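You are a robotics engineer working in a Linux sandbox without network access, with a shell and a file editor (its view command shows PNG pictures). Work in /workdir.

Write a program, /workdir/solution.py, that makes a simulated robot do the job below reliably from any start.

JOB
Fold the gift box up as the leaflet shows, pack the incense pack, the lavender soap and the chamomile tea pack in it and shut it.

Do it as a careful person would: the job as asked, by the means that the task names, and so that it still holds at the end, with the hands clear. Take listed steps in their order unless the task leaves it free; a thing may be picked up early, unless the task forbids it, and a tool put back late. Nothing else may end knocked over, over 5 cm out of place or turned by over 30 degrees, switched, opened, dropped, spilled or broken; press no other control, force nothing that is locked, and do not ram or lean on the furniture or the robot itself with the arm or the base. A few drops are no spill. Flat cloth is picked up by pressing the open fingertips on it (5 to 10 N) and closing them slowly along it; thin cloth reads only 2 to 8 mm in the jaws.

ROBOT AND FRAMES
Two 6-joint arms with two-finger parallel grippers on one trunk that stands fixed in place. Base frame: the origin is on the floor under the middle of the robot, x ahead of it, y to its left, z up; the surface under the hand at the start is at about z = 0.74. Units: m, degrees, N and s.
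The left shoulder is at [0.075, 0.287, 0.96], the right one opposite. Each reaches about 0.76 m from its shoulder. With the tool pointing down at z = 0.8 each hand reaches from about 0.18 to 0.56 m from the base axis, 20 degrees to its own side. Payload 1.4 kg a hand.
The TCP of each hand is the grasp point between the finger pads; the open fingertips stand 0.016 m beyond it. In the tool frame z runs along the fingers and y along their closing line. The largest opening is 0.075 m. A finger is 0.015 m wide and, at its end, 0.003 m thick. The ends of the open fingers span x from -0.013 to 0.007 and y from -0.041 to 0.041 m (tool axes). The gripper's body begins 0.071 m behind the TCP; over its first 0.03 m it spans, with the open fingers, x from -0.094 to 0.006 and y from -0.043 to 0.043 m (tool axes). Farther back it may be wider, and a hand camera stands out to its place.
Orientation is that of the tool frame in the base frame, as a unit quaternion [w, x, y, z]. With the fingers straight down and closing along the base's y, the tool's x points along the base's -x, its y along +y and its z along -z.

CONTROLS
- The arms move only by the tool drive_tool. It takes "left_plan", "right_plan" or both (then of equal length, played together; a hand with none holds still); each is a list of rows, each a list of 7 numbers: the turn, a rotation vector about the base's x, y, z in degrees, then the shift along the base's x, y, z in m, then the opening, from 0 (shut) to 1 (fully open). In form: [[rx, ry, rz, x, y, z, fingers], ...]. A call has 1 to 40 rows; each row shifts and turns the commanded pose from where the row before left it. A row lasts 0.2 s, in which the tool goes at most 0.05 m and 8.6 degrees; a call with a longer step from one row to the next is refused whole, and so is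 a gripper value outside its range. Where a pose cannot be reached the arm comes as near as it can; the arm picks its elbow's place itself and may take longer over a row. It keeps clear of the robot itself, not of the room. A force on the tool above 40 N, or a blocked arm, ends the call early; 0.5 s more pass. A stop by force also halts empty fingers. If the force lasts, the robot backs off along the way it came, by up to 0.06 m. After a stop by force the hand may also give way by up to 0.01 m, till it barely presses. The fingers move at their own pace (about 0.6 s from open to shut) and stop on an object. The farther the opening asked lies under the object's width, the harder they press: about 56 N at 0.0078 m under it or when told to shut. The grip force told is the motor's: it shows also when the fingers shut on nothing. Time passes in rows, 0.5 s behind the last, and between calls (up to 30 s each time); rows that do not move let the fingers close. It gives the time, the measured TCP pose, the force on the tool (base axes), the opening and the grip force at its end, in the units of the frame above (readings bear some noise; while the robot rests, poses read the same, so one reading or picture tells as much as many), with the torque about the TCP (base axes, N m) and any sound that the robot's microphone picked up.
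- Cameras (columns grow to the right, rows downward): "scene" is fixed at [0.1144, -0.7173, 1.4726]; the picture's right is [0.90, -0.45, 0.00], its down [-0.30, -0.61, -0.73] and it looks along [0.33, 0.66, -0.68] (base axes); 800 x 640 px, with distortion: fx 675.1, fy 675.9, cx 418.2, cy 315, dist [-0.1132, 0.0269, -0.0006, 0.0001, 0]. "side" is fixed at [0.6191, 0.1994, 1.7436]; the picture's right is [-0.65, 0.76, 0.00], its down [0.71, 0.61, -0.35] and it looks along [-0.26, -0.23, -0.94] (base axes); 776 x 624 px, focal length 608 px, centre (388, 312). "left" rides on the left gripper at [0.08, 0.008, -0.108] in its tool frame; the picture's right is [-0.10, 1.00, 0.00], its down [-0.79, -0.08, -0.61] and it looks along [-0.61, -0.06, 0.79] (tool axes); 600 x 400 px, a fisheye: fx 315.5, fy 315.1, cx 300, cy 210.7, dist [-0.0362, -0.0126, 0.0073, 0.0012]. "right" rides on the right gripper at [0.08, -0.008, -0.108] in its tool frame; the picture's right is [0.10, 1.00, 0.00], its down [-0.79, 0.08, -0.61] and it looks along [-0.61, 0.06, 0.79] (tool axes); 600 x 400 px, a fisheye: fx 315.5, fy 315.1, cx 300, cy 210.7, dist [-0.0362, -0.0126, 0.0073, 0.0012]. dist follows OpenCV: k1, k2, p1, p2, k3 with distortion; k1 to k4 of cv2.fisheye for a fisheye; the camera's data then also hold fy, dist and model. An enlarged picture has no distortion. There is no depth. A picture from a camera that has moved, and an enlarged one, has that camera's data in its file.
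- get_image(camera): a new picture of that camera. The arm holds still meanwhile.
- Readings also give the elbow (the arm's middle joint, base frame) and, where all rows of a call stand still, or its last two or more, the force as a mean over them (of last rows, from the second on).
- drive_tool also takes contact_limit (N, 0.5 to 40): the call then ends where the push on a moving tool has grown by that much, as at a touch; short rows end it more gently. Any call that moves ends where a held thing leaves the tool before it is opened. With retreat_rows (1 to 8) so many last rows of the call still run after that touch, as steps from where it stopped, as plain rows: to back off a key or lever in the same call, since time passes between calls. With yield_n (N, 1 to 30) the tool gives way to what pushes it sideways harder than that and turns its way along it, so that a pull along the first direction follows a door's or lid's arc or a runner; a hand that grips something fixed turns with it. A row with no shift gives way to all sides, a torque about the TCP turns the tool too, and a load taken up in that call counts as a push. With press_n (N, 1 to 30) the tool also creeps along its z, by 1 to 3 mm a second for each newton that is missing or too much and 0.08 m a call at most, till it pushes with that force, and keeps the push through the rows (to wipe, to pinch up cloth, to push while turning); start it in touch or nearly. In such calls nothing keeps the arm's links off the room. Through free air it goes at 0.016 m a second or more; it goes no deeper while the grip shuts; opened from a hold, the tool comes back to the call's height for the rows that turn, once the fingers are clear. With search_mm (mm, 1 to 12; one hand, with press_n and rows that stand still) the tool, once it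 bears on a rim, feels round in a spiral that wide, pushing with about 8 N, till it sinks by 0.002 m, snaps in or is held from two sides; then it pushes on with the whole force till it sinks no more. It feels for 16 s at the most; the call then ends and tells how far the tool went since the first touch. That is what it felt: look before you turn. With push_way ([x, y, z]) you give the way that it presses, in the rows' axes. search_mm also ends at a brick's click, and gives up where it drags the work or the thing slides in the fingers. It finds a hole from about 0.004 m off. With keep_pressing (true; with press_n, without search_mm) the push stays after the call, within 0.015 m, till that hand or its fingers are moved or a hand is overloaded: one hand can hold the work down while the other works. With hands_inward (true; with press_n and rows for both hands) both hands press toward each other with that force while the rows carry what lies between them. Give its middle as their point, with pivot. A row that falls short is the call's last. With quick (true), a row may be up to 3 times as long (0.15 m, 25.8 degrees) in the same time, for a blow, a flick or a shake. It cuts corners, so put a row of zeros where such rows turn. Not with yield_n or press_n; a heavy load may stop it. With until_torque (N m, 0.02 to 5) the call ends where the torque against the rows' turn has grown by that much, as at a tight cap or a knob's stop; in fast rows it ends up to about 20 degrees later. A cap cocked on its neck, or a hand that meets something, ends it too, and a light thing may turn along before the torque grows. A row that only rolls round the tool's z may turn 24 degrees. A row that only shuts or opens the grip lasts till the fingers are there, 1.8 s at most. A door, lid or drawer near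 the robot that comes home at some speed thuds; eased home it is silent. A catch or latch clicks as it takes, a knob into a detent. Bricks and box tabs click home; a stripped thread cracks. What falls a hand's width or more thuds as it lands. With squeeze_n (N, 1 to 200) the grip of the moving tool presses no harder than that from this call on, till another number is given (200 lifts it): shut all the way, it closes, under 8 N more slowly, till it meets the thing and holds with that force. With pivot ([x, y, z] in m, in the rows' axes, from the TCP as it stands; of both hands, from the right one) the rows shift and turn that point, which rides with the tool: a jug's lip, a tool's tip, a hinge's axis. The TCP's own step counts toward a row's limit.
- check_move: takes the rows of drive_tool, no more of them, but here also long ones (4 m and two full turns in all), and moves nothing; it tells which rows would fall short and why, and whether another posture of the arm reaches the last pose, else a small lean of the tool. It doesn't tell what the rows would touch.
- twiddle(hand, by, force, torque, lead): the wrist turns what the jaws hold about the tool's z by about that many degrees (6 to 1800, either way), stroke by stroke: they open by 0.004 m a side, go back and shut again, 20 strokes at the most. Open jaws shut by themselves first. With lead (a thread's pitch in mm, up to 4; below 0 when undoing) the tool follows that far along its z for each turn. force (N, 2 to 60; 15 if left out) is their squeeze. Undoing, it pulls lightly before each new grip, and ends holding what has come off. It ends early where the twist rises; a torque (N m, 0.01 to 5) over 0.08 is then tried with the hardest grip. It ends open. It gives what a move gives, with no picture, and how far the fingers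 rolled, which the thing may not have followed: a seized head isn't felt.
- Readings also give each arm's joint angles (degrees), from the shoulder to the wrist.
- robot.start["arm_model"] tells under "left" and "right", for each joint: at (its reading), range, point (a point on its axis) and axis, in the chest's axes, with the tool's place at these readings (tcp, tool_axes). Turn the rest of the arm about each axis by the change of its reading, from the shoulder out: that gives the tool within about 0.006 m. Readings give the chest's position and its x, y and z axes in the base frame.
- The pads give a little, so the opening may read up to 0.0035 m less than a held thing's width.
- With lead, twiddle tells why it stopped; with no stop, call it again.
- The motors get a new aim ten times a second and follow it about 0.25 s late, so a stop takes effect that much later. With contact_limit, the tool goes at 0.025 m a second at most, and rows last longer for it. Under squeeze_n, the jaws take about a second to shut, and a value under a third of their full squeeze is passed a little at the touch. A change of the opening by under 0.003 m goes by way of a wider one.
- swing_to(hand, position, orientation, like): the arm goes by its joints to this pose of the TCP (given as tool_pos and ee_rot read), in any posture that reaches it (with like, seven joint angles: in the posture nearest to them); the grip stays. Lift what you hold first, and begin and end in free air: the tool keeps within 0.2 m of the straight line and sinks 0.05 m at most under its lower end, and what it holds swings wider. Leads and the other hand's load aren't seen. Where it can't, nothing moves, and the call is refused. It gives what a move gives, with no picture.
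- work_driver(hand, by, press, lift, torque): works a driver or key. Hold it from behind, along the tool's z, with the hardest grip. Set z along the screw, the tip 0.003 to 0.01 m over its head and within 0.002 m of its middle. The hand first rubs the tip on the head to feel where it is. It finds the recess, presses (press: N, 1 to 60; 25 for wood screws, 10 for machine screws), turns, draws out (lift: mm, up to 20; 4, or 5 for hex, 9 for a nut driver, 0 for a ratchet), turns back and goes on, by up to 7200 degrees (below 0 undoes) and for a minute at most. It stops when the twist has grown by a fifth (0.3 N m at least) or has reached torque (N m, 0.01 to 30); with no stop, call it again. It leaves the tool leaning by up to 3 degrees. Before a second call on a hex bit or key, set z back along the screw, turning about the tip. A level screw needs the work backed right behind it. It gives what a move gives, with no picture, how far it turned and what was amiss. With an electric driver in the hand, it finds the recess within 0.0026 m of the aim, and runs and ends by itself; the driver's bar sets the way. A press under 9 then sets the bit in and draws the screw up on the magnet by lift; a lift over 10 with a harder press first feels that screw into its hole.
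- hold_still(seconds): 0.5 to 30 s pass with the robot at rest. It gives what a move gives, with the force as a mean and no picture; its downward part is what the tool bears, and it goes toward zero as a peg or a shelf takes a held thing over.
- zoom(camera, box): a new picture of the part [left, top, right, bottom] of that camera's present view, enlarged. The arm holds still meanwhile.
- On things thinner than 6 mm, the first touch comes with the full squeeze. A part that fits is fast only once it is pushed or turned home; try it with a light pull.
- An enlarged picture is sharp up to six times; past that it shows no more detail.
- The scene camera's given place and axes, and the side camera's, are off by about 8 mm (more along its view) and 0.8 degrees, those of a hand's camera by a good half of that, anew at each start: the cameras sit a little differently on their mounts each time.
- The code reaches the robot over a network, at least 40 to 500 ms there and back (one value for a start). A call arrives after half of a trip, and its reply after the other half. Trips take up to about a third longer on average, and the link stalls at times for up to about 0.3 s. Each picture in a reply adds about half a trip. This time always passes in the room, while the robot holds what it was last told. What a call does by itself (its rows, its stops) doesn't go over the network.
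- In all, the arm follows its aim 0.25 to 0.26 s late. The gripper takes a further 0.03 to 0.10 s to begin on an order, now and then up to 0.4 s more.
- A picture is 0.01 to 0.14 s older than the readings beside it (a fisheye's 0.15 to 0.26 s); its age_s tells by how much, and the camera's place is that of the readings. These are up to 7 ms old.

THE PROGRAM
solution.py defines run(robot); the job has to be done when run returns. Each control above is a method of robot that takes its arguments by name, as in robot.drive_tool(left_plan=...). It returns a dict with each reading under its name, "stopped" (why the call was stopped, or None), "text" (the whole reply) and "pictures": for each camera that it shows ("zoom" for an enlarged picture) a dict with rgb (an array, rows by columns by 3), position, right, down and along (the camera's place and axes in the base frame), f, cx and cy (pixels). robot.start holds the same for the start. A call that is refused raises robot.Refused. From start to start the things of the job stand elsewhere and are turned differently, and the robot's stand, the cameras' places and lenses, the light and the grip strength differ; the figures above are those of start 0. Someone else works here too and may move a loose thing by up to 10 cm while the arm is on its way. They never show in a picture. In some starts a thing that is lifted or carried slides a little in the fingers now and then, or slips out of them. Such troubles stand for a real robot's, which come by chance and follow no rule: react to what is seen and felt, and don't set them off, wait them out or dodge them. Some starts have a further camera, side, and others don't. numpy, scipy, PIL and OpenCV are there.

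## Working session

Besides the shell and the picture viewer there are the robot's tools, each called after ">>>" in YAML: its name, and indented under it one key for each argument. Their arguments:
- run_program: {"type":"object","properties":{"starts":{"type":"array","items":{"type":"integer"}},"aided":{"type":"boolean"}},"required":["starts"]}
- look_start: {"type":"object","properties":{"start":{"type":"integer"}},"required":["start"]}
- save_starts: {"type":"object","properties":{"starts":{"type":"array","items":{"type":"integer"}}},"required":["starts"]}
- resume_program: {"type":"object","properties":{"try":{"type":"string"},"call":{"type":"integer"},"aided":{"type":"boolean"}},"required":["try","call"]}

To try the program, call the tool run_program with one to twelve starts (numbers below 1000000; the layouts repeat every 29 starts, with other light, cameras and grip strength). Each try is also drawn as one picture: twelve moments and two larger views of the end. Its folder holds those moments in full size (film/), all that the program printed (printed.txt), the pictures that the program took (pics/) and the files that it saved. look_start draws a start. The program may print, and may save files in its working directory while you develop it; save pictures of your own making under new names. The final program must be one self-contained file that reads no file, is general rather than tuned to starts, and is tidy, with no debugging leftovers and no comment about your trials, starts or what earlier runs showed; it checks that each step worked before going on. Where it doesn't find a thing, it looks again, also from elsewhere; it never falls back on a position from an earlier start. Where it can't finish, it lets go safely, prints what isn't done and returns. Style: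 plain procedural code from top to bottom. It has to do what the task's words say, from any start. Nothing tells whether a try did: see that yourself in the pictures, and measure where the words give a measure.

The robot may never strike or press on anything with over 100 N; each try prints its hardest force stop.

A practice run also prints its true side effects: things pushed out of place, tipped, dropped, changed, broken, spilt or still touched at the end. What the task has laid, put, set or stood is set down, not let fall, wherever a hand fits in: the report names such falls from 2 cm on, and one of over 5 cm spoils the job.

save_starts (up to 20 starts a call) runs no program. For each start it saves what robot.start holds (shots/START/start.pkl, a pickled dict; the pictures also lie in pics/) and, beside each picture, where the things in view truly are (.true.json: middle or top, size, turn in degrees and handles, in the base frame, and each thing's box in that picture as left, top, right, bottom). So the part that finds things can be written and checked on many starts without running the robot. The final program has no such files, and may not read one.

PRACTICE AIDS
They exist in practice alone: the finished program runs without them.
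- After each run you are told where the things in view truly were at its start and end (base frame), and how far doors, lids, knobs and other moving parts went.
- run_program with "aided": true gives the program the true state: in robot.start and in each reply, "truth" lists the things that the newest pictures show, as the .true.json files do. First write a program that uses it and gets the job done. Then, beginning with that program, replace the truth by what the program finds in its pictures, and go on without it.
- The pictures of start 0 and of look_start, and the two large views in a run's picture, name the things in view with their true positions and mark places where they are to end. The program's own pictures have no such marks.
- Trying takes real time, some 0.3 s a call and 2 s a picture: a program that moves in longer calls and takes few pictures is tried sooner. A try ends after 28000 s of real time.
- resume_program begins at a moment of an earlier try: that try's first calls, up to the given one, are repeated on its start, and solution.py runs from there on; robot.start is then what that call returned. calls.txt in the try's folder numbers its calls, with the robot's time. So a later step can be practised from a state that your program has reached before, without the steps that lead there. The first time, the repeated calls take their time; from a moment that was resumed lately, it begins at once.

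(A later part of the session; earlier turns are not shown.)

>>> run_program:
  starts: [2,4,6,7,8,10,13]
  aided: true

```text
start 2: the program ran to its end; ended at 924 s after 423 calls; force stops 0; side effects: none; picture: runs/059_start2/film.png
truly, at the start (base frame, m): gift box middle [0.264, -0.024, 0.741], turned 17.0 degrees; incense pack middle [0.617, -0.342, 0.75], turned 22.0 degrees; gift box inside top [0.263, -0.023, 0.743], turned 17.0 degrees; lavender soap middle [0.484, 0.299, 0.75], turned -2.0 degrees; chamomile tea pack middle [0.359, 0.354, 0.75], turned -130.0 degrees; gift box front wall middle [0.295, -0.125, 0.741], turned to -0.0 degrees (shut 90.0, open 0.0); gift box wall top middle [0.304, -0.151, 0.741], turned to -0.0 degrees (shut 90.0, open 0.0); gift box left side middle [0.153, -0.059, 0.741], turned to 0.0 degrees (shut 90.0, open 0.0); gift box left front ear middle [0.186, -0.161, 0.741], turned to -0.0 degrees (shut 90.0, open 0.0); gift box inner wall middle [0.312, -0.177, 0.741], turned to -0.0 degrees (shut 90.0, open 0.0); gift box right side middle [0.374, 0.01, 0.741], turned to 0.0 degrees (shut 90.0, open 0.0); gift box right front ear middle [0.406, -0.092, 0.741], turned to -0.0 degrees (shut 90.0, open 0.0); gift box back wall middle [0.232, 0.077, 0.741], turned to -0.0 degrees (shut 90.0, open 0.0); gift box left back ear middle [0.122, 0.042, 0.741], turned to 0.0 degrees (shut 90.0, open 0.0); gift box right back ear middle [0.343, 0.111, 0.741], turned to 0.0 degrees (shut 90.0, open 0.0); gift box lid middle [0.202, 0.173, 0.741], turned to -0.0 degrees (shut 90.0, open 0.0)
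truly, at the end (base frame, m): gift box middle [0.284, 0.019, 0.741], turned -7.0 degrees; incense pack middle [0.618, -0.341, 0.75], turned 23.0 degrees; gift box inside top [0.284, 0.02, 0.743], turned -7.0 degrees; lavender soap middle [0.492, 0.371, 0.75], turned 8.0 degrees; chamomile tea pack middle [0.345, 0.374, 0.75], turned -167.0 degrees; gift box lid flap middle [0.313, 0.267, 0.858], turned to 74.1 degrees (shut 90.0, open 0.0); gift box left lid wing middle [0.218, 0.212, 0.815], turned to 88.4 degrees (shut 90.0, open 0.0); gift box lid middle [0.306, 0.209, 0.797], turned to 15.4 degrees (shut 90.0, open 0.0); gift box right lid wing middle [0.392, 0.192, 0.815], turned to 88.0 degrees (shut 90.0, open 0.0); gift box back wall middle [0.296, 0.123, 0.749], turned to 17.4 degrees (shut 90.0, open 0.0); gift box left back ear middle [0.229, 0.105, 0.766], turned to 88.1 degrees (shut 90.0, open 0.0); gift box wall top middle [0.275, -0.059, 0.79], turned to 79.8 degrees (shut 90.0, open 0.0); gift box right back ear middle [0.358, 0.09, 0.766], turned to 88.0 degrees (shut 90.0, open 0.0); gift box right front ear middle [0.337, -0.066, 0.766], turned to 89.6 degrees (shut 90.0, open 0.0); gift box front wall middle [0.274, -0.062, 0.766], turned to 89.5 degrees (shut 90.0, open 0.0); gift box inner wall middle [0.275, -0.055, 0.767], turned to 99.2 degrees (shut 90.0, open 0.0)
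truly, parts that move: gift box front wall turns from 90 (shut) to 0 (open) degrees: -0 at the start, -1.8 to 90.8 on the way, 89.5 at the end; gift box wall top turns from 90 (shut) to 0 (open) degrees: -0 at the start, -0.3 to 97.7 on the way, 79.8 at the end; gift box left side turns from 90 (shut) to 0 (open) degrees: 0 at the start, 0 to 147.5 on the way, 89.9 at the end; gift box left front ear turns from 90 (shut) to 0 (open) degrees: -0 at the start, -27.3 to 150.3 on the way, 89.6 at the end; gift box inner wall turns from 90 (shut) to 0 (open) degrees: -0 at the start, -0 to 110 on the way, 99.2 at the end; gift box right side turns from 90 (shut) to 0 (open) degrees: 0 at the start, 0 to 143.6 on the way, 89 at the end; gift box right front ear turns from 90 (shut) to 0 (open) degrees: -0 at the start, -16.6 to 147.4 on the way, 89.6 at the end; gift box back wall turns from 90 (shut) to 0 (open) degrees: -0 at the start, -1.5 to 46 on the way, 17.4 at the end
fold the ears in: the arm cannot follow its path
fold the ears in: the arm cannot follow its path
pack the incense pack: the box has been moved
pack the incense pack: the arm cannot follow its path
pack the incense pack: the arm cannot follow its path
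pack the incense pack: the arm cannot follow its path
Not done: pack the incense pack; pack the lavender soap; pack the chamomile tea pack; shut the lid

start 4: the program ran to its end; ended at 1094 s after 428 calls; force stops 0; side effects: none; picture: runs/059_start4/film.png
truly, at the start (base frame, m): gift box middle [0.412, -0.119, 0.741], turned -22.0 degrees; incense pack middle [0.607, -0.142, 0.75], turned 90.0 degrees; gift box inside top [0.412, -0.117, 0.743], turned -22.0 degrees; lavender soap middle [0.522, 0.397, 0.75], turned 76.0 degrees; chamomile tea pack middle [0.395, 0.322, 0.75], turned 87.0 degrees; gift box left side middle [0.304, -0.075, 0.741], turned to 0.0 degrees (shut 90.0, open 0.0); gift box left back ear middle [0.344, 0.022, 0.741], turned to 0.0 degrees (shut 90.0, open 0.0); gift box left front ear middle [0.264, -0.175, 0.741], turned to -0.0 degrees (shut 90.0, open 0.0); gift box back wall middle [0.451, -0.021, 0.741], turned to -0.0 degrees (shut 90.0, open 0.0); gift box front wall middle [0.372, -0.217, 0.741], turned to -0.0 degrees (shut 90.0, open 0.0); gift box wall top middle [0.362, -0.242, 0.741], turned to -0.0 degrees (shut 90.0, open 0.0); gift box inner wall middle [0.352, -0.267, 0.741], turned to 0.0 degrees (shut 90.0, open 0.0); gift box left lid wing middle [0.393, 0.115, 0.741], turned to 0.0 degrees (shut 90.0, open 0.0); gift box right side middle [0.519, -0.162, 0.741], turned to 0.0 degrees (shut 90.0, open 0.0); gift box lid middle [0.489, 0.073, 0.741], turned to 0.0 degrees (shut 90.0, open 0.0); gift box right back ear middle [0.558, -0.064, 0.741], turned to 0.0 degrees (shut 90.0, open 0.0)
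truly, at the end (base frame, m): gift box middle [0.375, -0.042, 0.741], turned 1.0 degrees; incense pack middle [0.375, 0.008, 0.753], turned 0.0 degrees; gift box inside top [0.375, -0.04, 0.743], turned 1.0 degrees; lavender soap middle [0.414, -0.057, 0.753], turned -89.0 degrees; chamomile tea pack middle [0.337, -0.062, 0.753], turned -89.0 degrees; gift box wall top middle [0.376, -0.12, 0.79], turned to 80.9 degrees (shut 90.0, open 0.0); gift box left front ear middle [0.314, -0.121, 0.766], turned to 89.6 degrees (shut 90.0, open 0.0); gift box front wall middle [0.376, -0.124, 0.766], turned to 89.5 degrees (shut 90.0, open 0.0); gift box inner wall middle [0.376, -0.117, 0.767], turned to 98.2 degrees (shut 90.0, open 0.0); gift box lid flap middle [0.376, -0.112, 0.763], turned to 84.8 degrees (shut 90.0, open 0.0); gift box right front ear middle [0.438, -0.119, 0.766], turned to 89.6 degrees (shut 90.0, open 0.0); gift box left side middle [0.283, -0.043, 0.766], turned to 89.8 degrees (shut 90.0, open 0.0); gift box left lid wing middle [0.287, -0.038, 0.768], turned to 88.4 degrees (shut 90.0, open 0.0); gift box lid middle [0.375, -0.035, 0.786], turned to 94.9 degrees (shut 90.0, open 0.0); gift box left back ear middle [0.309, 0.036, 0.766], turned to 89.4 degrees (shut 90.0, open 0.0); gift box back wall middle [0.374, 0.041, 0.766], turned to 87.5 degrees (shut 90.0, open 0.0)
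truly, parts that move: gift box left side turns from 90 (shut) to 0 (open) degrees: 0 at the start, 0 to 147.8 on the way, 89.8 at the end; gift box left back ear turns from 90 (shut) to 0 (open) degrees: 0 at the start, -27.8 to 147.9 on the way, 89.4 at the end; gift box left front ear turns from 90 (shut) to 0 (open) degrees: -0 at the start, -27.8 to 148.3 on the way, 89.6 at the end; gift box back wall turns from 90 (shut) to 0 (open) degrees: -0 at the start, -1.6 to 90.5 on the way, 87.5 at the end; gift box front wall turns from 90 (shut) to 0 (open) degrees: -0 at the start, -2.8 to 90.6 on the way, 89.5 at the end; gift box wall top turns from 90 (shut) to 0 (open) degrees: -0 at the start, -0.2 to 98.2 on the way, 80.9 at the end; gift box inner wall turns from 90 (shut) to 0 (open) degrees: 0 at the start, 0 to 108.1 on the way, 98.2 at the end; gift box left lid wing turns from 90 (shut) to 0 (open) degrees: 0 at the start, -0.2 to 153 on the way, 88.4 at the end
The gift box is folded, packed and shut.

start 6: the program ran to its end; ended at 161 s after 88 calls; force stops 0; side effects: none; picture: runs/059_start6/film.png
truly, at the start (base frame, m): gift box middle [0.309, -0.069, 0.741], turned 22.0 degrees; incense pack middle [0.638, -0.322, 0.75], turned 168.0 degrees; gift box inside top [0.309, -0.067, 0.743], turned 22.0 degrees; lavender soap middle [0.229, 0.347, 0.75], turned -73.0 degrees; chamomile tea pack middle [0.466, 0.374, 0.75], turned -74.0 degrees; gift box front wall middle [0.35, -0.166, 0.741], turned to -0.0 degrees (shut 90.0, open 0.0); gift box wall top middle [0.36, -0.192, 0.741], turned to -0.0 degrees (shut 90.0, open 0.0); gift box right side middle [0.416, -0.024, 0.741], turned to 0.0 degrees (shut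 90.0, open 0.0); gift box left side middle [0.203, -0.113, 0.741], turned to 0.0 degrees (shut 90.0, open 0.0); gift box inner wall middle [0.371, -0.217, 0.741], turned to 0.0 degrees (shut 90.0, open 0.0); gift box back wall middle [0.269, 0.029, 0.741], turned to -0.0 degrees (shut 90.0, open 0.0); gift box right front ear middle [0.457, -0.124, 0.741], turned to -0.0 degrees (shut 90.0, open 0.0); gift box right lid wing middle [0.327, 0.165, 0.741], turned to 0.0 degrees (shut 90.0, open 0.0); gift box left front ear middle [0.244, -0.212, 0.741], turned to -0.0 degrees (shut 90.0, open 0.0); gift box lid middle [0.231, 0.122, 0.741], turned to 0.0 degrees (shut 90.0, open 0.0); gift box right back ear middle [0.376, 0.073, 0.741], turned to 0.0 degrees (shut 90.0, open 0.0)
truly, at the end (base frame, m): gift box middle [0.309, -0.069, 0.741], turned 22.0 degrees; incense pack middle [0.638, -0.322, 0.75], turned 168.0 degrees; gift box inside top [0.309, -0.067, 0.743], turned 22.0 degrees; lavender soap middle [0.229, 0.347, 0.75], turned -73.0 degrees; chamomile tea pack middle [0.466, 0.374, 0.75], turned -74.0 degrees; gift box left front ear middle [0.244, -0.212, 0.741], turned to -0.0 degrees (shut 90.0, open 0.0); gift box inner wall middle [0.371, -0.217, 0.741], turned to 0.0 degrees (shut 90.0, open 0.0); gift box lid flap middle [0.194, 0.211, 0.741], turned to 0.0 degrees (shut 90.0, open 0.0); gift box wall top middle [0.36, -0.192, 0.741], turned to -0.0 degrees (shut 90.0, open 0.0); gift box right lid wing middle [0.327, 0.165, 0.741], turned to 0.0 degrees (shut 90.0, open 0.0); gift box front wall middle [0.35, -0.166, 0.741], turned to -0.0 degrees (shut 90.0, open 0.0); gift box lid middle [0.231, 0.122, 0.741], turned to 0.0 degrees (shut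 90.0, open 0.0); gift box left side middle [0.203, -0.113, 0.741], turned to 0.0 degrees (shut 90.0, open 0.0); gift box right front ear middle [0.457, -0.124, 0.741], turned to -0.0 degrees (shut 90.0, open 0.0); gift box right back ear middle [0.376, 0.073, 0.741], turned to 0.0 degrees (shut 90.0, open 0.0); gift box left lid wing middle [0.132, 0.085, 0.741], turned to 0.0 degrees (shut 90.0, open 0.0)
truly, parts that move: gift box front wall turns from 90 (shut) to 0 (open) degrees: -0 at the start, -0 to -0 on the way, -0 at the end; gift box wall top turns from 90 (shut) to 0 (open) degrees: -0 at the start, -0 to -0 on the way, -0 at the end; gift box right side turns from 90 (shut) to 0 (open) degrees: 0 at the start, 0 to 0 on the way, 0 at the end; gift box left side turns from 90 (shut) to 0 (open) degrees: 0 at the start, 0 to 0 on the way, 0 at the end; gift box inner wall turns from 90 (shut) to 0 (open) degrees: 0 at the start, 0 to 0 on the way, 0 at the end; gift box back wall turns from 90 (shut) to 0 (open) degrees: -0 at the start, -0 to -0 on the way, -0 at the end; gift box right front ear turns from 90 (shut) to 0 (open) degrees: -0 at the start, -0 to -0 on the way, -0 at the end; gift box right lid wing turns from 90 (shut) to 0 (open) degrees: 0 at the start, 0 to 0 on the way, 0 at the end
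clear the lavender soap out of the way: the arm cannot follow its path
clear the lavender soap out of the way: the arm cannot follow its path
clear the lavender soap out of the way: the arm cannot follow its path
clear the lavender soap out of the way: the arm cannot follow its path
Not done: clear the lavender soap out of the way; clear the chamomile tea pack out of the way; fold the far side up; fold the near side up; fold the ears in; fold and lock the front wall; raise the back wall; fold the near wing; fold the far wing; fold the flap; set the box down for packing; pack the incense pack; pack the lavender soap; pack the chamomile tea pack; shut the lid

start 7: the program ran to its end; ended at 937 s after 399 calls; force stops 0; side effects: none; picture: runs/059_start7/film.png
truly, at the start (base frame, m): gift box middle [0.43, -0.194, 0.741], turned 16.0 degrees; incense pack middle [0.512, -0.454, 0.75], turned 154.0 degrees; gift box inside top [0.429, -0.192, 0.743], turned 16.0 degrees; lavender soap middle [0.605, 0.142, 0.75], turned -29.0 degrees; chamomile tea pack middle [0.438, 0.267, 0.75], turned 171.0 degrees; gift box left side middle [0.319, -0.227, 0.741], turned to 0.0 degrees (shut 90.0, open 0.0); gift box left front ear middle [0.349, -0.33, 0.741], turned to -0.0 degrees (shut 90.0, open 0.0); gift box front wall middle [0.46, -0.296, 0.741], turned to -0.0 degrees (shut 90.0, open 0.0); gift box left lid wing middle [0.27, -0.023, 0.741], turned to 0.0 degrees (shut 90.0, open 0.0); gift box lid flap middle [0.345, 0.096, 0.741], turned to 0.0 degrees (shut 90.0, open 0.0); gift box left back ear middle [0.289, -0.126, 0.741], turned to 0.0 degrees (shut 90.0, open 0.0); gift box wall top middle [0.467, -0.322, 0.741], turned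 to -0.0 degrees (shut 90.0, open 0.0); gift box back wall middle [0.4, -0.093, 0.741], turned to -0.0 degrees (shut 90.0, open 0.0); gift box lid middle [0.372, 0.004, 0.741], turned to 0.0 degrees (shut 90.0, open 0.0); gift box inner wall middle [0.475, -0.348, 0.741], turned to 0.0 degrees (shut 90.0, open 0.0); gift box right side middle [0.541, -0.161, 0.741], turned to 0.0 degrees (shut 90.0, open 0.0)
truly, at the end (base frame, m): gift box middle [0.373, -0.045, 0.741], turned 1.0 degrees; incense pack middle [0.368, 0.005, 0.753], turned -178.0 degrees; gift box inside top [0.373, -0.043, 0.743], turned 1.0 degrees; lavender soap middle [0.415, -0.055, 0.753], turned -89.0 degrees; chamomile tea pack middle [0.336, -0.06, 0.753], turned 91.0 degrees; gift box wall top middle [0.375, -0.124, 0.79], turned to 80.7 degrees (shut 90.0, open 0.0); gift box left front ear middle [0.312, -0.125, 0.766], turned to 89.6 degrees (shut 90.0, open 0.0); gift box front wall middle [0.375, -0.127, 0.766], turned to 89.5 degrees (shut 90.0, open 0.0); gift box inner wall middle [0.375, -0.12, 0.767], turned to 98.3 degrees (shut 90.0, open 0.0); gift box lid flap middle [0.375, -0.115, 0.764], turned to 85.2 degrees (shut 90.0, open 0.0); gift box right front ear middle [0.437, -0.122, 0.765], turned to 89.6 degrees (shut 90.0, open 0.0); gift box left side middle [0.281, -0.047, 0.766], turned to 89.8 degrees (shut 90.0, open 0.0); gift box left lid wing middle [0.285, -0.042, 0.768], turned to 87.9 degrees (shut 90.0, open 0.0); gift box lid middle [0.373, -0.038, 0.787], turned to 94.6 degrees (shut 90.0, open 0.0); gift box left back ear middle [0.307, 0.032, 0.766], turned to 89.4 degrees (shut 90.0, open 0.0); gift box back wall middle [0.371, 0.038, 0.766], turned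 to 87.5 degrees (shut 90.0, open 0.0)
truly, parts that move: gift box left side turns from 90 (shut) to 0 (open) degrees: 0 at the start, 0 to 147.6 on the way, 89.8 at the end; gift box left front ear turns from 90 (shut) to 0 (open) degrees: -0 at the start, -27.6 to 149.1 on the way, 89.6 at the end; gift box front wall turns from 90 (shut) to 0 (open) degrees: -0 at the start, -2 to 90.7 on the way, 89.5 at the end; gift box left lid wing turns from 90 (shut) to 0 (open) degrees: 0 at the start, 0 to 152.1 on the way, 87.9 at the end; gift box lid flap turns from 90 (shut) to 0 (open) degrees: 0 at the start, -17.9 to 121.1 on the way, 85.2 at the end; gift box left back ear turns from 90 (shut) to 0 (open) degrees: 0 at the start, -27.8 to 148.5 on the way, 89.4 at the end; gift box wall top turns from 90 (shut) to 0 (open) degrees: -0 at the start, -0.1 to 98.1 on the way, 80.7 at the end; gift box back wall turns from 90 (shut) to 0 (open) degrees: -0 at the start, -1.6 to 90.5 on the way, 87.5 at the end
The gift box is folded, packed and shut.

start 8: the program ran to its end; ended at 966 s after 410 calls; force stops 0; side effects: none; picture: runs/059_start8/film.png
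truly, at the start (base frame, m): gift box middle [0.466, -0.063, 0.741], turned 0.0 degrees; incense pack middle [0.674, -0.307, 0.75], turned -110.0 degrees; gift box inside top [0.466, -0.062, 0.743], turned 0.0 degrees; lavender soap middle [0.602, 0.245, 0.75], turned -53.0 degrees; chamomile tea pack middle [0.407, 0.349, 0.75], turned 97.0 degrees; gift box left lid wing middle [0.361, 0.146, 0.741], turned to 0.0 degrees (shut 90.0, open 0.0); gift box left back ear middle [0.35, 0.042, 0.741], turned to 0.0 degrees (shut 90.0, open 0.0); gift box left front ear middle [0.35, -0.171, 0.741], turned to -0.0 degrees (shut 90.0, open 0.0); gift box left side middle [0.35, -0.063, 0.741], turned to 0.0 degrees (shut 90.0, open 0.0); gift box lid middle [0.466, 0.143, 0.741], turned to 0.0 degrees (shut 90.0, open 0.0); gift box back wall middle [0.466, 0.042, 0.741], turned to -0.0 degrees (shut 90.0, open 0.0); gift box lid flap middle [0.466, 0.239, 0.741], turned to 0.0 degrees (shut 90.0, open 0.0); gift box front wall middle [0.465, -0.169, 0.741], turned to -0.0 degrees (shut 90.0, open 0.0); gift box wall top middle [0.465, -0.196, 0.741], turned to -0.0 degrees (shut 90.0, open 0.0); gift box inner wall middle [0.465, -0.223, 0.741], turned to 0.0 degrees (shut 90.0, open 0.0); gift box right lid wing middle [0.571, 0.146, 0.741], turned to 0.0 degrees (shut 90.0, open 0.0)
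truly, at the end (base frame, m): gift box middle [0.38, -0.047, 0.741], turned -1.0 degrees; incense pack middle [0.379, 0.0, 0.753], turned 180.0 degrees; gift box inside top [0.38, -0.045, 0.743], turned -1.0 degrees; lavender soap middle [0.419, -0.062, 0.753], turned -91.0 degrees; chamomile tea pack middle [0.341, -0.061, 0.753], turned -90.0 degrees; gift box wall top middle [0.379, -0.125, 0.79], turned to 81.0 degrees (shut 90.0, open 0.0); gift box left front ear middle [0.317, -0.124, 0.766], turned to 89.6 degrees (shut 90.0, open 0.0); gift box front wall middle [0.379, -0.129, 0.766], turned to 89.5 degrees (shut 90.0, open 0.0); gift box inner wall middle [0.379, -0.121, 0.767], turned to 98.1 degrees (shut 90.0, open 0.0); gift box lid flap middle [0.379, -0.117, 0.764], turned to 85.1 degrees (shut 90.0, open 0.0); gift box right front ear middle [0.442, -0.126, 0.766], turned to 89.6 degrees (shut 90.0, open 0.0); gift box left side middle [0.288, -0.046, 0.766], turned to 89.6 degrees (shut 90.0, open 0.0); gift box left lid wing middle [0.292, -0.041, 0.768], turned to 88.1 degrees (shut 90.0, open 0.0); gift box lid middle [0.38, -0.04, 0.787], turned to 94.6 degrees (shut 90.0, open 0.0); gift box left back ear middle [0.316, 0.032, 0.766], turned to 89.4 degrees (shut 90.0, open 0.0); gift box back wall middle [0.381, 0.036, 0.766], turned to 87.5 degrees (shut 90.0, open 0.0)
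truly, parts that move: gift box left lid wing turns from 90 (shut) to 0 (open) degrees: 0 at the start, -0.3 to 150.1 on the way, 88.1 at the end; gift box left back ear turns from 90 (shut) to 0 (open) degrees: 0 at the start, -29.8 to 147.1 on the way, 89.4 at the end; gift box left front ear turns from 90 (shut) to 0 (open) degrees: -0 at the start, -29.2 to 149 on the way, 89.6 at the end; gift box left side turns from 90 (shut) to 0 (open) degrees: 0 at the start, 0 to 148.5 on the way, 89.6 at the end; gift box lid turns from 90 (shut) to 0 (open) degrees: 0 at the start, -0.8 to 94.6 on the way, 94.6 at the end; gift box back wall turns from 90 (shut) to 0 (open) degrees: -0 at the start, -1.6 to 90.5 on the way, 87.5 at the end; gift box lid flap turns from 90 (shut) to 0 (open) degrees: 0 at the start, -20.6 to 116.1 on the way, 85.1 at the end; gift box front wall turns from 90 (shut) to 0 (open) degrees: -0 at the start, -3.9 to 90.7 on the way, 89.5 at the end
The gift box is folded, packed and shut.

start 10: the program ran to its end; ended at 564 s after 318 calls; force stops 0; side effects: none; picture: runs/059_start10/film.png
truly, at the start (base frame, m): gift box middle [0.324, -0.172, 0.741], turned -29.0 degrees; incense pack middle [0.411, -0.492, 0.75], turned -139.0 degrees; gift box inside top [0.325, -0.171, 0.743], turned -29.0 degrees; lavender soap middle [0.524, 0.14, 0.75], turned -47.0 degrees; chamomile tea pack middle [0.401, 0.219, 0.75], turned 104.0 degrees; gift box left back ear middle [0.275, -0.024, 0.741], turned to 0.0 degrees (shut 90.0, open 0.0); gift box left lid wing middle [0.335, 0.062, 0.741], turned to 0.0 degrees (shut 90.0, open 0.0); gift box back wall middle [0.376, -0.08, 0.741], turned to -0.0 degrees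 (shut 90.0, open 0.0); gift box lid middle [0.425, 0.008, 0.741], turned to 0.0 degrees (shut 90.0, open 0.0); gift box left side middle [0.223, -0.115, 0.741], turned to 0.0 degrees (shut 90.0, open 0.0); gift box front wall middle [0.272, -0.264, 0.741], turned to -0.0 degrees (shut 90.0, open 0.0); gift box wall top middle [0.259, -0.288, 0.741], turned to -0.0 degrees (shut 90.0, open 0.0); gift box inner wall middle [0.246, -0.312, 0.741], turned to 0.0 degrees (shut 90.0, open 0.0); gift box right front ear middle [0.372, -0.322, 0.741], turned to -0.0 degrees (shut 90.0, open 0.0); gift box lid flap middle [0.472, 0.092, 0.741], turned to 0.0 degrees (shut 90.0, open 0.0); gift box right side middle [0.425, -0.229, 0.741], turned to 0.0 degrees (shut 90.0, open 0.0)
truly, at the end (base frame, m): gift box middle [0.358, -0.087, 0.741], turned 18.0 degrees; incense pack middle [0.411, -0.492, 0.75], turned -139.0 degrees; gift box inside top [0.358, -0.085, 0.743], turned 18.0 degrees; lavender soap middle [0.581, 0.309, 0.75], turned 6.0 degrees; chamomile tea pack middle [0.409, 0.37, 0.75], turned -168.0 degrees; gift box left front ear middle [0.28, -0.224, 0.742], turned to 0.1 degrees (shut 90.0, open 0.0); gift box inner wall middle [0.407, -0.24, 0.742], turned to 0.0 degrees (shut 90.0, open 0.0); gift box lid flap middle [0.267, 0.201, 0.742], turned to 0.1 degrees (shut 90.0, open 0.0); gift box wall top middle [0.398, -0.214, 0.742], turned to -0.0 degrees (shut 90.0, open 0.0); gift box front wall middle [0.39, -0.188, 0.742], turned to 0.1 degrees (shut 90.0, open 0.0); gift box left side middle [0.248, -0.122, 0.742], turned to 0.5 degrees (shut 90.0, open 0.0); gift box right lid wing middle [0.395, 0.144, 0.742], turned to 0.1 degrees (shut 90.0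, open 0.0); gift box lid middle [0.296, 0.11, 0.742], turned to -0.0 degrees (shut 90.0, open 0.0); gift box right front ear middle [0.499, -0.155, 0.749], turned to -1.3 degrees (shut 90.0, open 0.0); gift box left lid wing middle [0.194, 0.081, 0.742], turned to 0.2 degrees (shut 90.0, open 0.0); gift box left back ear middle [0.216, -0.022, 0.742], turned to 0.5 degrees (shut 90.0, open 0.0)
truly, parts that move: gift box left back ear turns from 90 (shut) to 0 (open) degrees: 0 at the start, 0 to 0.5 on the way, 0.5 at the end; gift box left lid wing turns from 90 (shut) to 0 (open) degrees: 0 at the start, 0 to 0.2 on the way, 0.2 at the end; gift box back wall turns from 90 (shut) to 0 (open) degrees: -0 at the start, -0.1 to 0.6 on the way, 0 at the end; gift box lid turns from 90 (shut) to 0 (open) degrees: 0 at the start, 0 to 0.3 on the way, -0 at the end; gift box left side turns from 90 (shut) to 0 (open) degrees: 0 at the start, 0 to 0.5 on the way, 0.5 at the end; gift box front wall turns from 90 (shut) to 0 (open) degrees: -0 at the start, -3.1 to 0.1 on the way, 0.1 at the end; gift box wall top turns from 90 (shut) to 0 (open) degrees: -0 at the start, -0.2 to 0.7 on the way, -0 at the end; gift box inner wall turns from 90 (shut) to 0 (open) degrees: 0 at the start, 0 to 1.5 on the way, 0 at the end
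fold the far side up: the arm cannot follow its path
fold the far side up: the ear slid out of the fingers
fold the far side up: the ear slid out of the fingers
fold the far side up: the ear slid out of the fingers
Not done: fold the far side up; fold the near side up; fold the ears in; fold and lock the front wall; raise the back wall; fold the near wing; fold the far wing; fold the flap; set the box down for packing; pack the incense pack; pack the lavender soap; pack the chamomile tea pack; shut the lid

start 13: the program ran to its end; ended at 1005 s after 425 calls; force stops 1, the hardest at 40 N; side effects: none; picture: runs/059_start13/film.png
truly, at the start (base frame, m): gift box middle [0.481, -0.05, 0.741], turned 163.0 degrees; incense pack middle [0.616, -0.328, 0.75], turned 11.0 degrees; gift box inside top [0.481, -0.052, 0.743], turned 163.0 degrees; lavender soap middle [0.322, 0.289, 0.75], turned 126.0 degrees; chamomile tea pack middle [0.553, 0.314, 0.75], turned -132.0 degrees; gift box right back ear middle [0.341, -0.118, 0.741], turned to 0.0 degrees (shut 90.0, open 0.0); gift box right front ear middle [0.401, 0.086, 0.741], turned to -0.0 degrees (shut 90.0, open 0.0); gift box right lid wing middle [0.321, -0.221, 0.741], turned to 0.0 degrees (shut 90.0, open 0.0); gift box right side middle [0.371, -0.017, 0.741], turned to 0.0 degrees (shut 90.0, open 0.0); gift box back wall middle [0.451, -0.152, 0.741], turned to -0.0 degrees (shut 90.0, open 0.0); gift box lid middle [0.423, -0.248, 0.741], turned to 0.0 degrees (shut 90.0, open 0.0); gift box wall top middle [0.52, 0.077, 0.741], turned to -0.0 degrees (shut 90.0, open 0.0); gift box inner wall middle [0.527, 0.103, 0.741], turned to 0.0 degrees (shut 90.0, open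 0.0); gift box front wall middle [0.512, 0.051, 0.741], turned to -0.0 degrees (shut 90.0, open 0.0); gift box lid flap middle [0.395, -0.34, 0.741], turned to 0.0 degrees (shut 90.0, open 0.0); gift box left lid wing middle [0.523, -0.281, 0.741], turned to 0.0 degrees (shut 90.0, open 0.0)
truly, at the end (base frame, m): gift box middle [0.377, 0.047, 0.741], turned -179.0 degrees; incense pack middle [0.376, -0.002, 0.753], turned 0.0 degrees; gift box inside top [0.377, 0.045, 0.743], turned -179.0 degrees; lavender soap middle [0.415, 0.065, 0.753], turned 91.0 degrees; chamomile tea pack middle [0.341, 0.065, 0.753], turned 91.0 degrees; gift box wall top middle [0.376, 0.125, 0.79], turned to 88.9 degrees (shut 90.0, open 0.0); gift box right front ear middle [0.314, 0.124, 0.766], turned to 89.6 degrees (shut 90.0, open 0.0); gift box front wall middle [0.376, 0.128, 0.766], turned to 89.4 degrees (shut 90.0, open 0.0); gift box inner wall middle [0.376, 0.121, 0.766], turned to 90.2 degrees (shut 90.0, open 0.0); gift box lid flap middle [0.376, 0.117, 0.765], turned to 85.3 degrees (shut 90.0, open 0.0); gift box left front ear middle [0.438, 0.126, 0.766], turned to 89.6 degrees (shut 90.0, open 0.0); gift box right side middle [0.286, 0.045, 0.766], turned to 90.0 degrees (shut 90.0, open 0.0); gift box right lid wing middle [0.289, 0.041, 0.768], turned to 87.8 degrees (shut 90.0, open 0.0); gift box lid middle [0.377, 0.039, 0.787], turned to 94.4 degrees (shut 90.0, open 0.0); gift box right back ear middle [0.314, -0.033, 0.765], turned to 89.4 degrees (shut 90.0, open 0.0); gift box back wall middle [0.378, -0.036, 0.766], turned to 87.5 degrees (shut 90.0, open 0.0)
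truly, parts that move: gift box right back ear turns from 90 (shut) to 0 (open) degrees: 0 at the start, -27.8 to 147.7 on the way, 89.4 at the end; gift box right front ear turns from 90 (shut) to 0 (open) degrees: -0 at the start, -27.8 to 148.5 on the way, 89.6 at the end; gift box right lid wing turns from 90 (shut) to 0 (open) degrees: 0 at the start, 0 to 148.5 on the way, 87.8 at the end; gift box right side turns from 90 (shut) to 0 (open) degrees: 0 at the start, 0 to 148.1 on the way, 90 at the end; gift box back wall turns from 90 (shut) to 0 (open) degrees: -0 at the start, -2.2 to 90.5 on the way, 87.5 at the end; gift box lid turns from 90 (shut) to 0 (open) degrees: 0 at the start, -0.6 to 94.4 on the way, 94.4 at the end; gift box wall top turns from 90 (shut) to 0 (open) degrees: -0 at the start, -0.1 to 98.1 on the way, 88.9 at the end; gift box inner wall turns from 90 (shut) to 0 (open) degrees: 0 at the start, 0 to 109.1 on the way, 90.2 at the end
The gift box is folded, packed and shut.
```

```bash
cd /workdir; grep -h bias runs/059*/log.txt | cut -c1-60 | paste - - ; echo; sed -n '/fold the far side up 0/,$p' runs/059_start10/log.txt | cut -c1-130 | grep -v "^.* item" | head -48
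```

```text
29 bias left [ 2.2 -0.3  1. ] [np.float64(-2.8), np.float64(	46 bias right [ 0.7 -0.9 -3.1] [np.float64(0.7), np.float64(
42 bias left [-0.2  1.9 -2.8] [np.float64(-0.1), np.float64(	61 bias right [-1.8  0.6 -0.9] [np.float64(-1.9), np.float64
26 bias left [-0.7 -3.8  3.9] [np.float64(1.2), np.float64(1	43 bias right [ 3.  -1.2 -2.8] [np.float64(0.6), np.float64(
31 bias left [ 2.2  1.7 -1.9] [np.float64(-3.9), np.float64(	51 bias right [1.9 0.4 0.5] [np.float64(1.4), np.float64(1.6
28 bias left [ 1.   0.9 -0.3] [np.float64(-0.3), np.float64(	45 bias right [-1.1  0.4 -0.9] [np.float64(-0.8), np.float64
29 bias left [ 3.9 -0.4  0.2] [np.float64(-2.7), np.float64(	46 bias right [ 1.5 -1.1 -0.2] [np.float64(1.6), np.float64(
28 bias left [ 3.1  2.7 -4.1] [np.float64(-3.6), np.float64(	46 bias right [ 0.4 -0.1 -4. ] [np.float64(-0.1), np.float64

125 == fold the far side up 0
125 drag [-6.  27.1] 16 [array([-57.3, 300. ]), array([  36.4, -106.9])]
141 >> taken
141 look#25 r n153 b0.00 d 10,11,-1 t 0,0,11 est 331,-145,-13 true 341,-152,-24
141 drag [-6.8 21. ] 16 [array([-39.9, 300.2]), array([  23.5, -161.8])]
152 >> taken
152 look#26 r n163 b0.00 d 7,8,1 t 0,0,8 est 342,-130,-8 true 357,-136,-16
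152 drag [-11.1  17.3] 16 [array([ -6.3, 300.5]), array([  -7.2, -161.6])]
162 >> taken
162 look#27 r n185 b0.00 d 12,5,0 t 0,0,10 est 350,-117,0 true 366,-123,-10
162 drag [-16.3  13.9] 16 [array([ 25. , 300.8]), array([ -26.1, -161.4])]
172 >> taken
172 look#28 r n171 b0.00 d 11,2,0 t 0,0,10 est 351,-108,6 true 370,-114,-4
172 drag [-23.2  11.8] 16 [array([ 59.6, 301. ]), array([ -38.3, -161.2])]
184 >> taken
184 look#29 r n178 b0.00 d 15,0,0 t 0,0,12 est 347,-101,12 true 368,-108,0
184 drag [-22.3   8.4] 14 [array([ 68.1, 301.1]), array([ -40.6, -161.1])]
195 >> taken
195 look#30 r n172 b0.00 d 13,1,0 t 0,0,11 est 345,-100,14 true 365,-106,3
195 drag [-19.6   7.5] 11 [array([ 68.1, 301.2]), array([ -40.7, -161. ])]
205 >> taken
205 look#31 r n176 b0.00 d 12,0,0 t 0,0,10 est 345,-100,14 true 364,-104,4
205 drag [-17.3   5.9] 10 [array([ 68.2, 301.2]), array([ -40.7, -161. ])]
215 >> taken
215 look#32 r n171 b0.00 d 10,0,0 t 0,0,9 est 345,-100,14 true 362,-104,5
224 >> taken
224 look#33 r n74 b0.01 d 1,-4,1 t 0,0,0 est 360,-104,5 true 362,-104,5
227 >> taken
227 look#34 r n66 b0.01 d 0,1,0 t 0,0,0 est 359,-100,5 true 362,-104,5
232 down r w42.4 tip 120,-138,3 e 2,-1,9 F -3,0,5 | 
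237 >> taken
237 look#35 r n68 b0.01 d 0,1,0 t 0,0,0 est 359,-100,5 true 362,-104,5
242 down r w42.4 tip 116,-141,3 e 4,0,9 F -1,0,4 | 
242 drop 0.18
246 >> taken
246 look#36 r n70 b0.01 d 0,1,0 t 0,0,0 est 359,-100,5 true 362,-104,5
251 down r w42.5 tip 115,-142,0 e 3,-1,7 F -3,-1,3 | 
251 drop 2.89
253 jaws r w31.9 tip 116,-142,1 e 3,0,7 F 1,0,3 | 
256 >> left (row 7: the arm can't take that pose from this posture; short by 0.005 m and 0.0 degrees)
258 >> left (row 1: the arm can't take that pose from this posture; short by 0.017 m and 1.0 degrees)
259 >> left (row 1: the arm can't take that pose from this posture; short by 0.017 m and 0.0 degrees)
260 >> left (row 1: the arm can't take that pose from this posture; short by 0.015 m and 0.0 degrees)
261 !! the arm cannot follow its path
261 == fold the far side up 1
262 jaws r w47.8 tip 114,-144,19 e 9,-1,8 F 1,0,2 | front-3 ear+-2 side+28
262 >> left (row 2: the arm can't take that pose from this posture; short by 0.014 m and 0.0 degrees)
263 >> left (row 1: the arm can't take that pose from this posture; short by 0.01 m and 0.0 degrees)
```

```bash
cd /workdir && ls && wc -l fin/*
```

```text
__pycache__
build.sh
fin
log.pkl
log.txt
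mk.sh
pics
runs
shots
solution.py
src
start0
tools
v
w
  161 fin/1_model.py
  310 fin/2_vision.py
  301 fin/3_motion.py
  579 fin/4_box.py
  226 fin/5_items.py
   56 fin/6_run.py
   43 fin/dev.py
 1676 total
run 043: pusher on sides too soft (30 mm lag at 6 N; reached 124; near side missed) -> use pinch-rotate for big creases. Ear push with holder OK (128->74). Drag converges slowly (slips 40%, lag 15 mm). tools/refit.py 043 "[-3]". tools/opt2.py = search helpers using steps.py.
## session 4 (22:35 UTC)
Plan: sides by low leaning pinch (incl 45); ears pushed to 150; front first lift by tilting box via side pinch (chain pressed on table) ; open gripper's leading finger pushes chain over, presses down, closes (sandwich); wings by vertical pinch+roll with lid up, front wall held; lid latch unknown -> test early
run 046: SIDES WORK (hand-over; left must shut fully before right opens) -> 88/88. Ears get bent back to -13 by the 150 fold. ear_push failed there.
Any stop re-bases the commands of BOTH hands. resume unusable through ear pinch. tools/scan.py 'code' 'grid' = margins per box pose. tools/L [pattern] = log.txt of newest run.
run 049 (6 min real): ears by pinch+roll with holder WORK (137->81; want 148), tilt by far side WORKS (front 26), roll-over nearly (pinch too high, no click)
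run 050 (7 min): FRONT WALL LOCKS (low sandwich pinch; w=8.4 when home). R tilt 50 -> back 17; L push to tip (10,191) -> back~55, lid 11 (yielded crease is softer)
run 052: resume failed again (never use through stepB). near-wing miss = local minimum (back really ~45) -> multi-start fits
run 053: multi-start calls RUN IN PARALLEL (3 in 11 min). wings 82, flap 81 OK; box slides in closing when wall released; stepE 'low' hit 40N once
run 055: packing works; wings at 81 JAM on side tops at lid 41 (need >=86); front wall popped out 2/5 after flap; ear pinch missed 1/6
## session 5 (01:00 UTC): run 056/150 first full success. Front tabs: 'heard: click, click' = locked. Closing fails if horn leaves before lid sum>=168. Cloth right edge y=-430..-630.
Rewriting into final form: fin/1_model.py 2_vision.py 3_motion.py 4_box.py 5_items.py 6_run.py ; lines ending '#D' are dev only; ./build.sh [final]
fin/*.py written (untested) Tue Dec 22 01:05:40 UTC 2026
tools/dry2.py START [skip|retry] = dry run of fin/
tools/V RUN idx.. = overlay of logged views
tools/ed.py: sub(file, old, new, ...) ('a…b' = span)
## session 6 (02:20 UTC..): added crease silhouettes to edge fit (counts x3), ANYWHERE wide look, per-hand bias calibrate(), wide drag spots, stroke_inner_wall, shove, carry_in with put-back, ROOM checks. MOVE="{'inc':(x,y,yaw)}" env for dry2.
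run 059 (aided): 4,7,8,13 OK; 2 (box moved by other to 284,19 -> can't follow path), 6 (soap near plate), 10 (ear) failed
```

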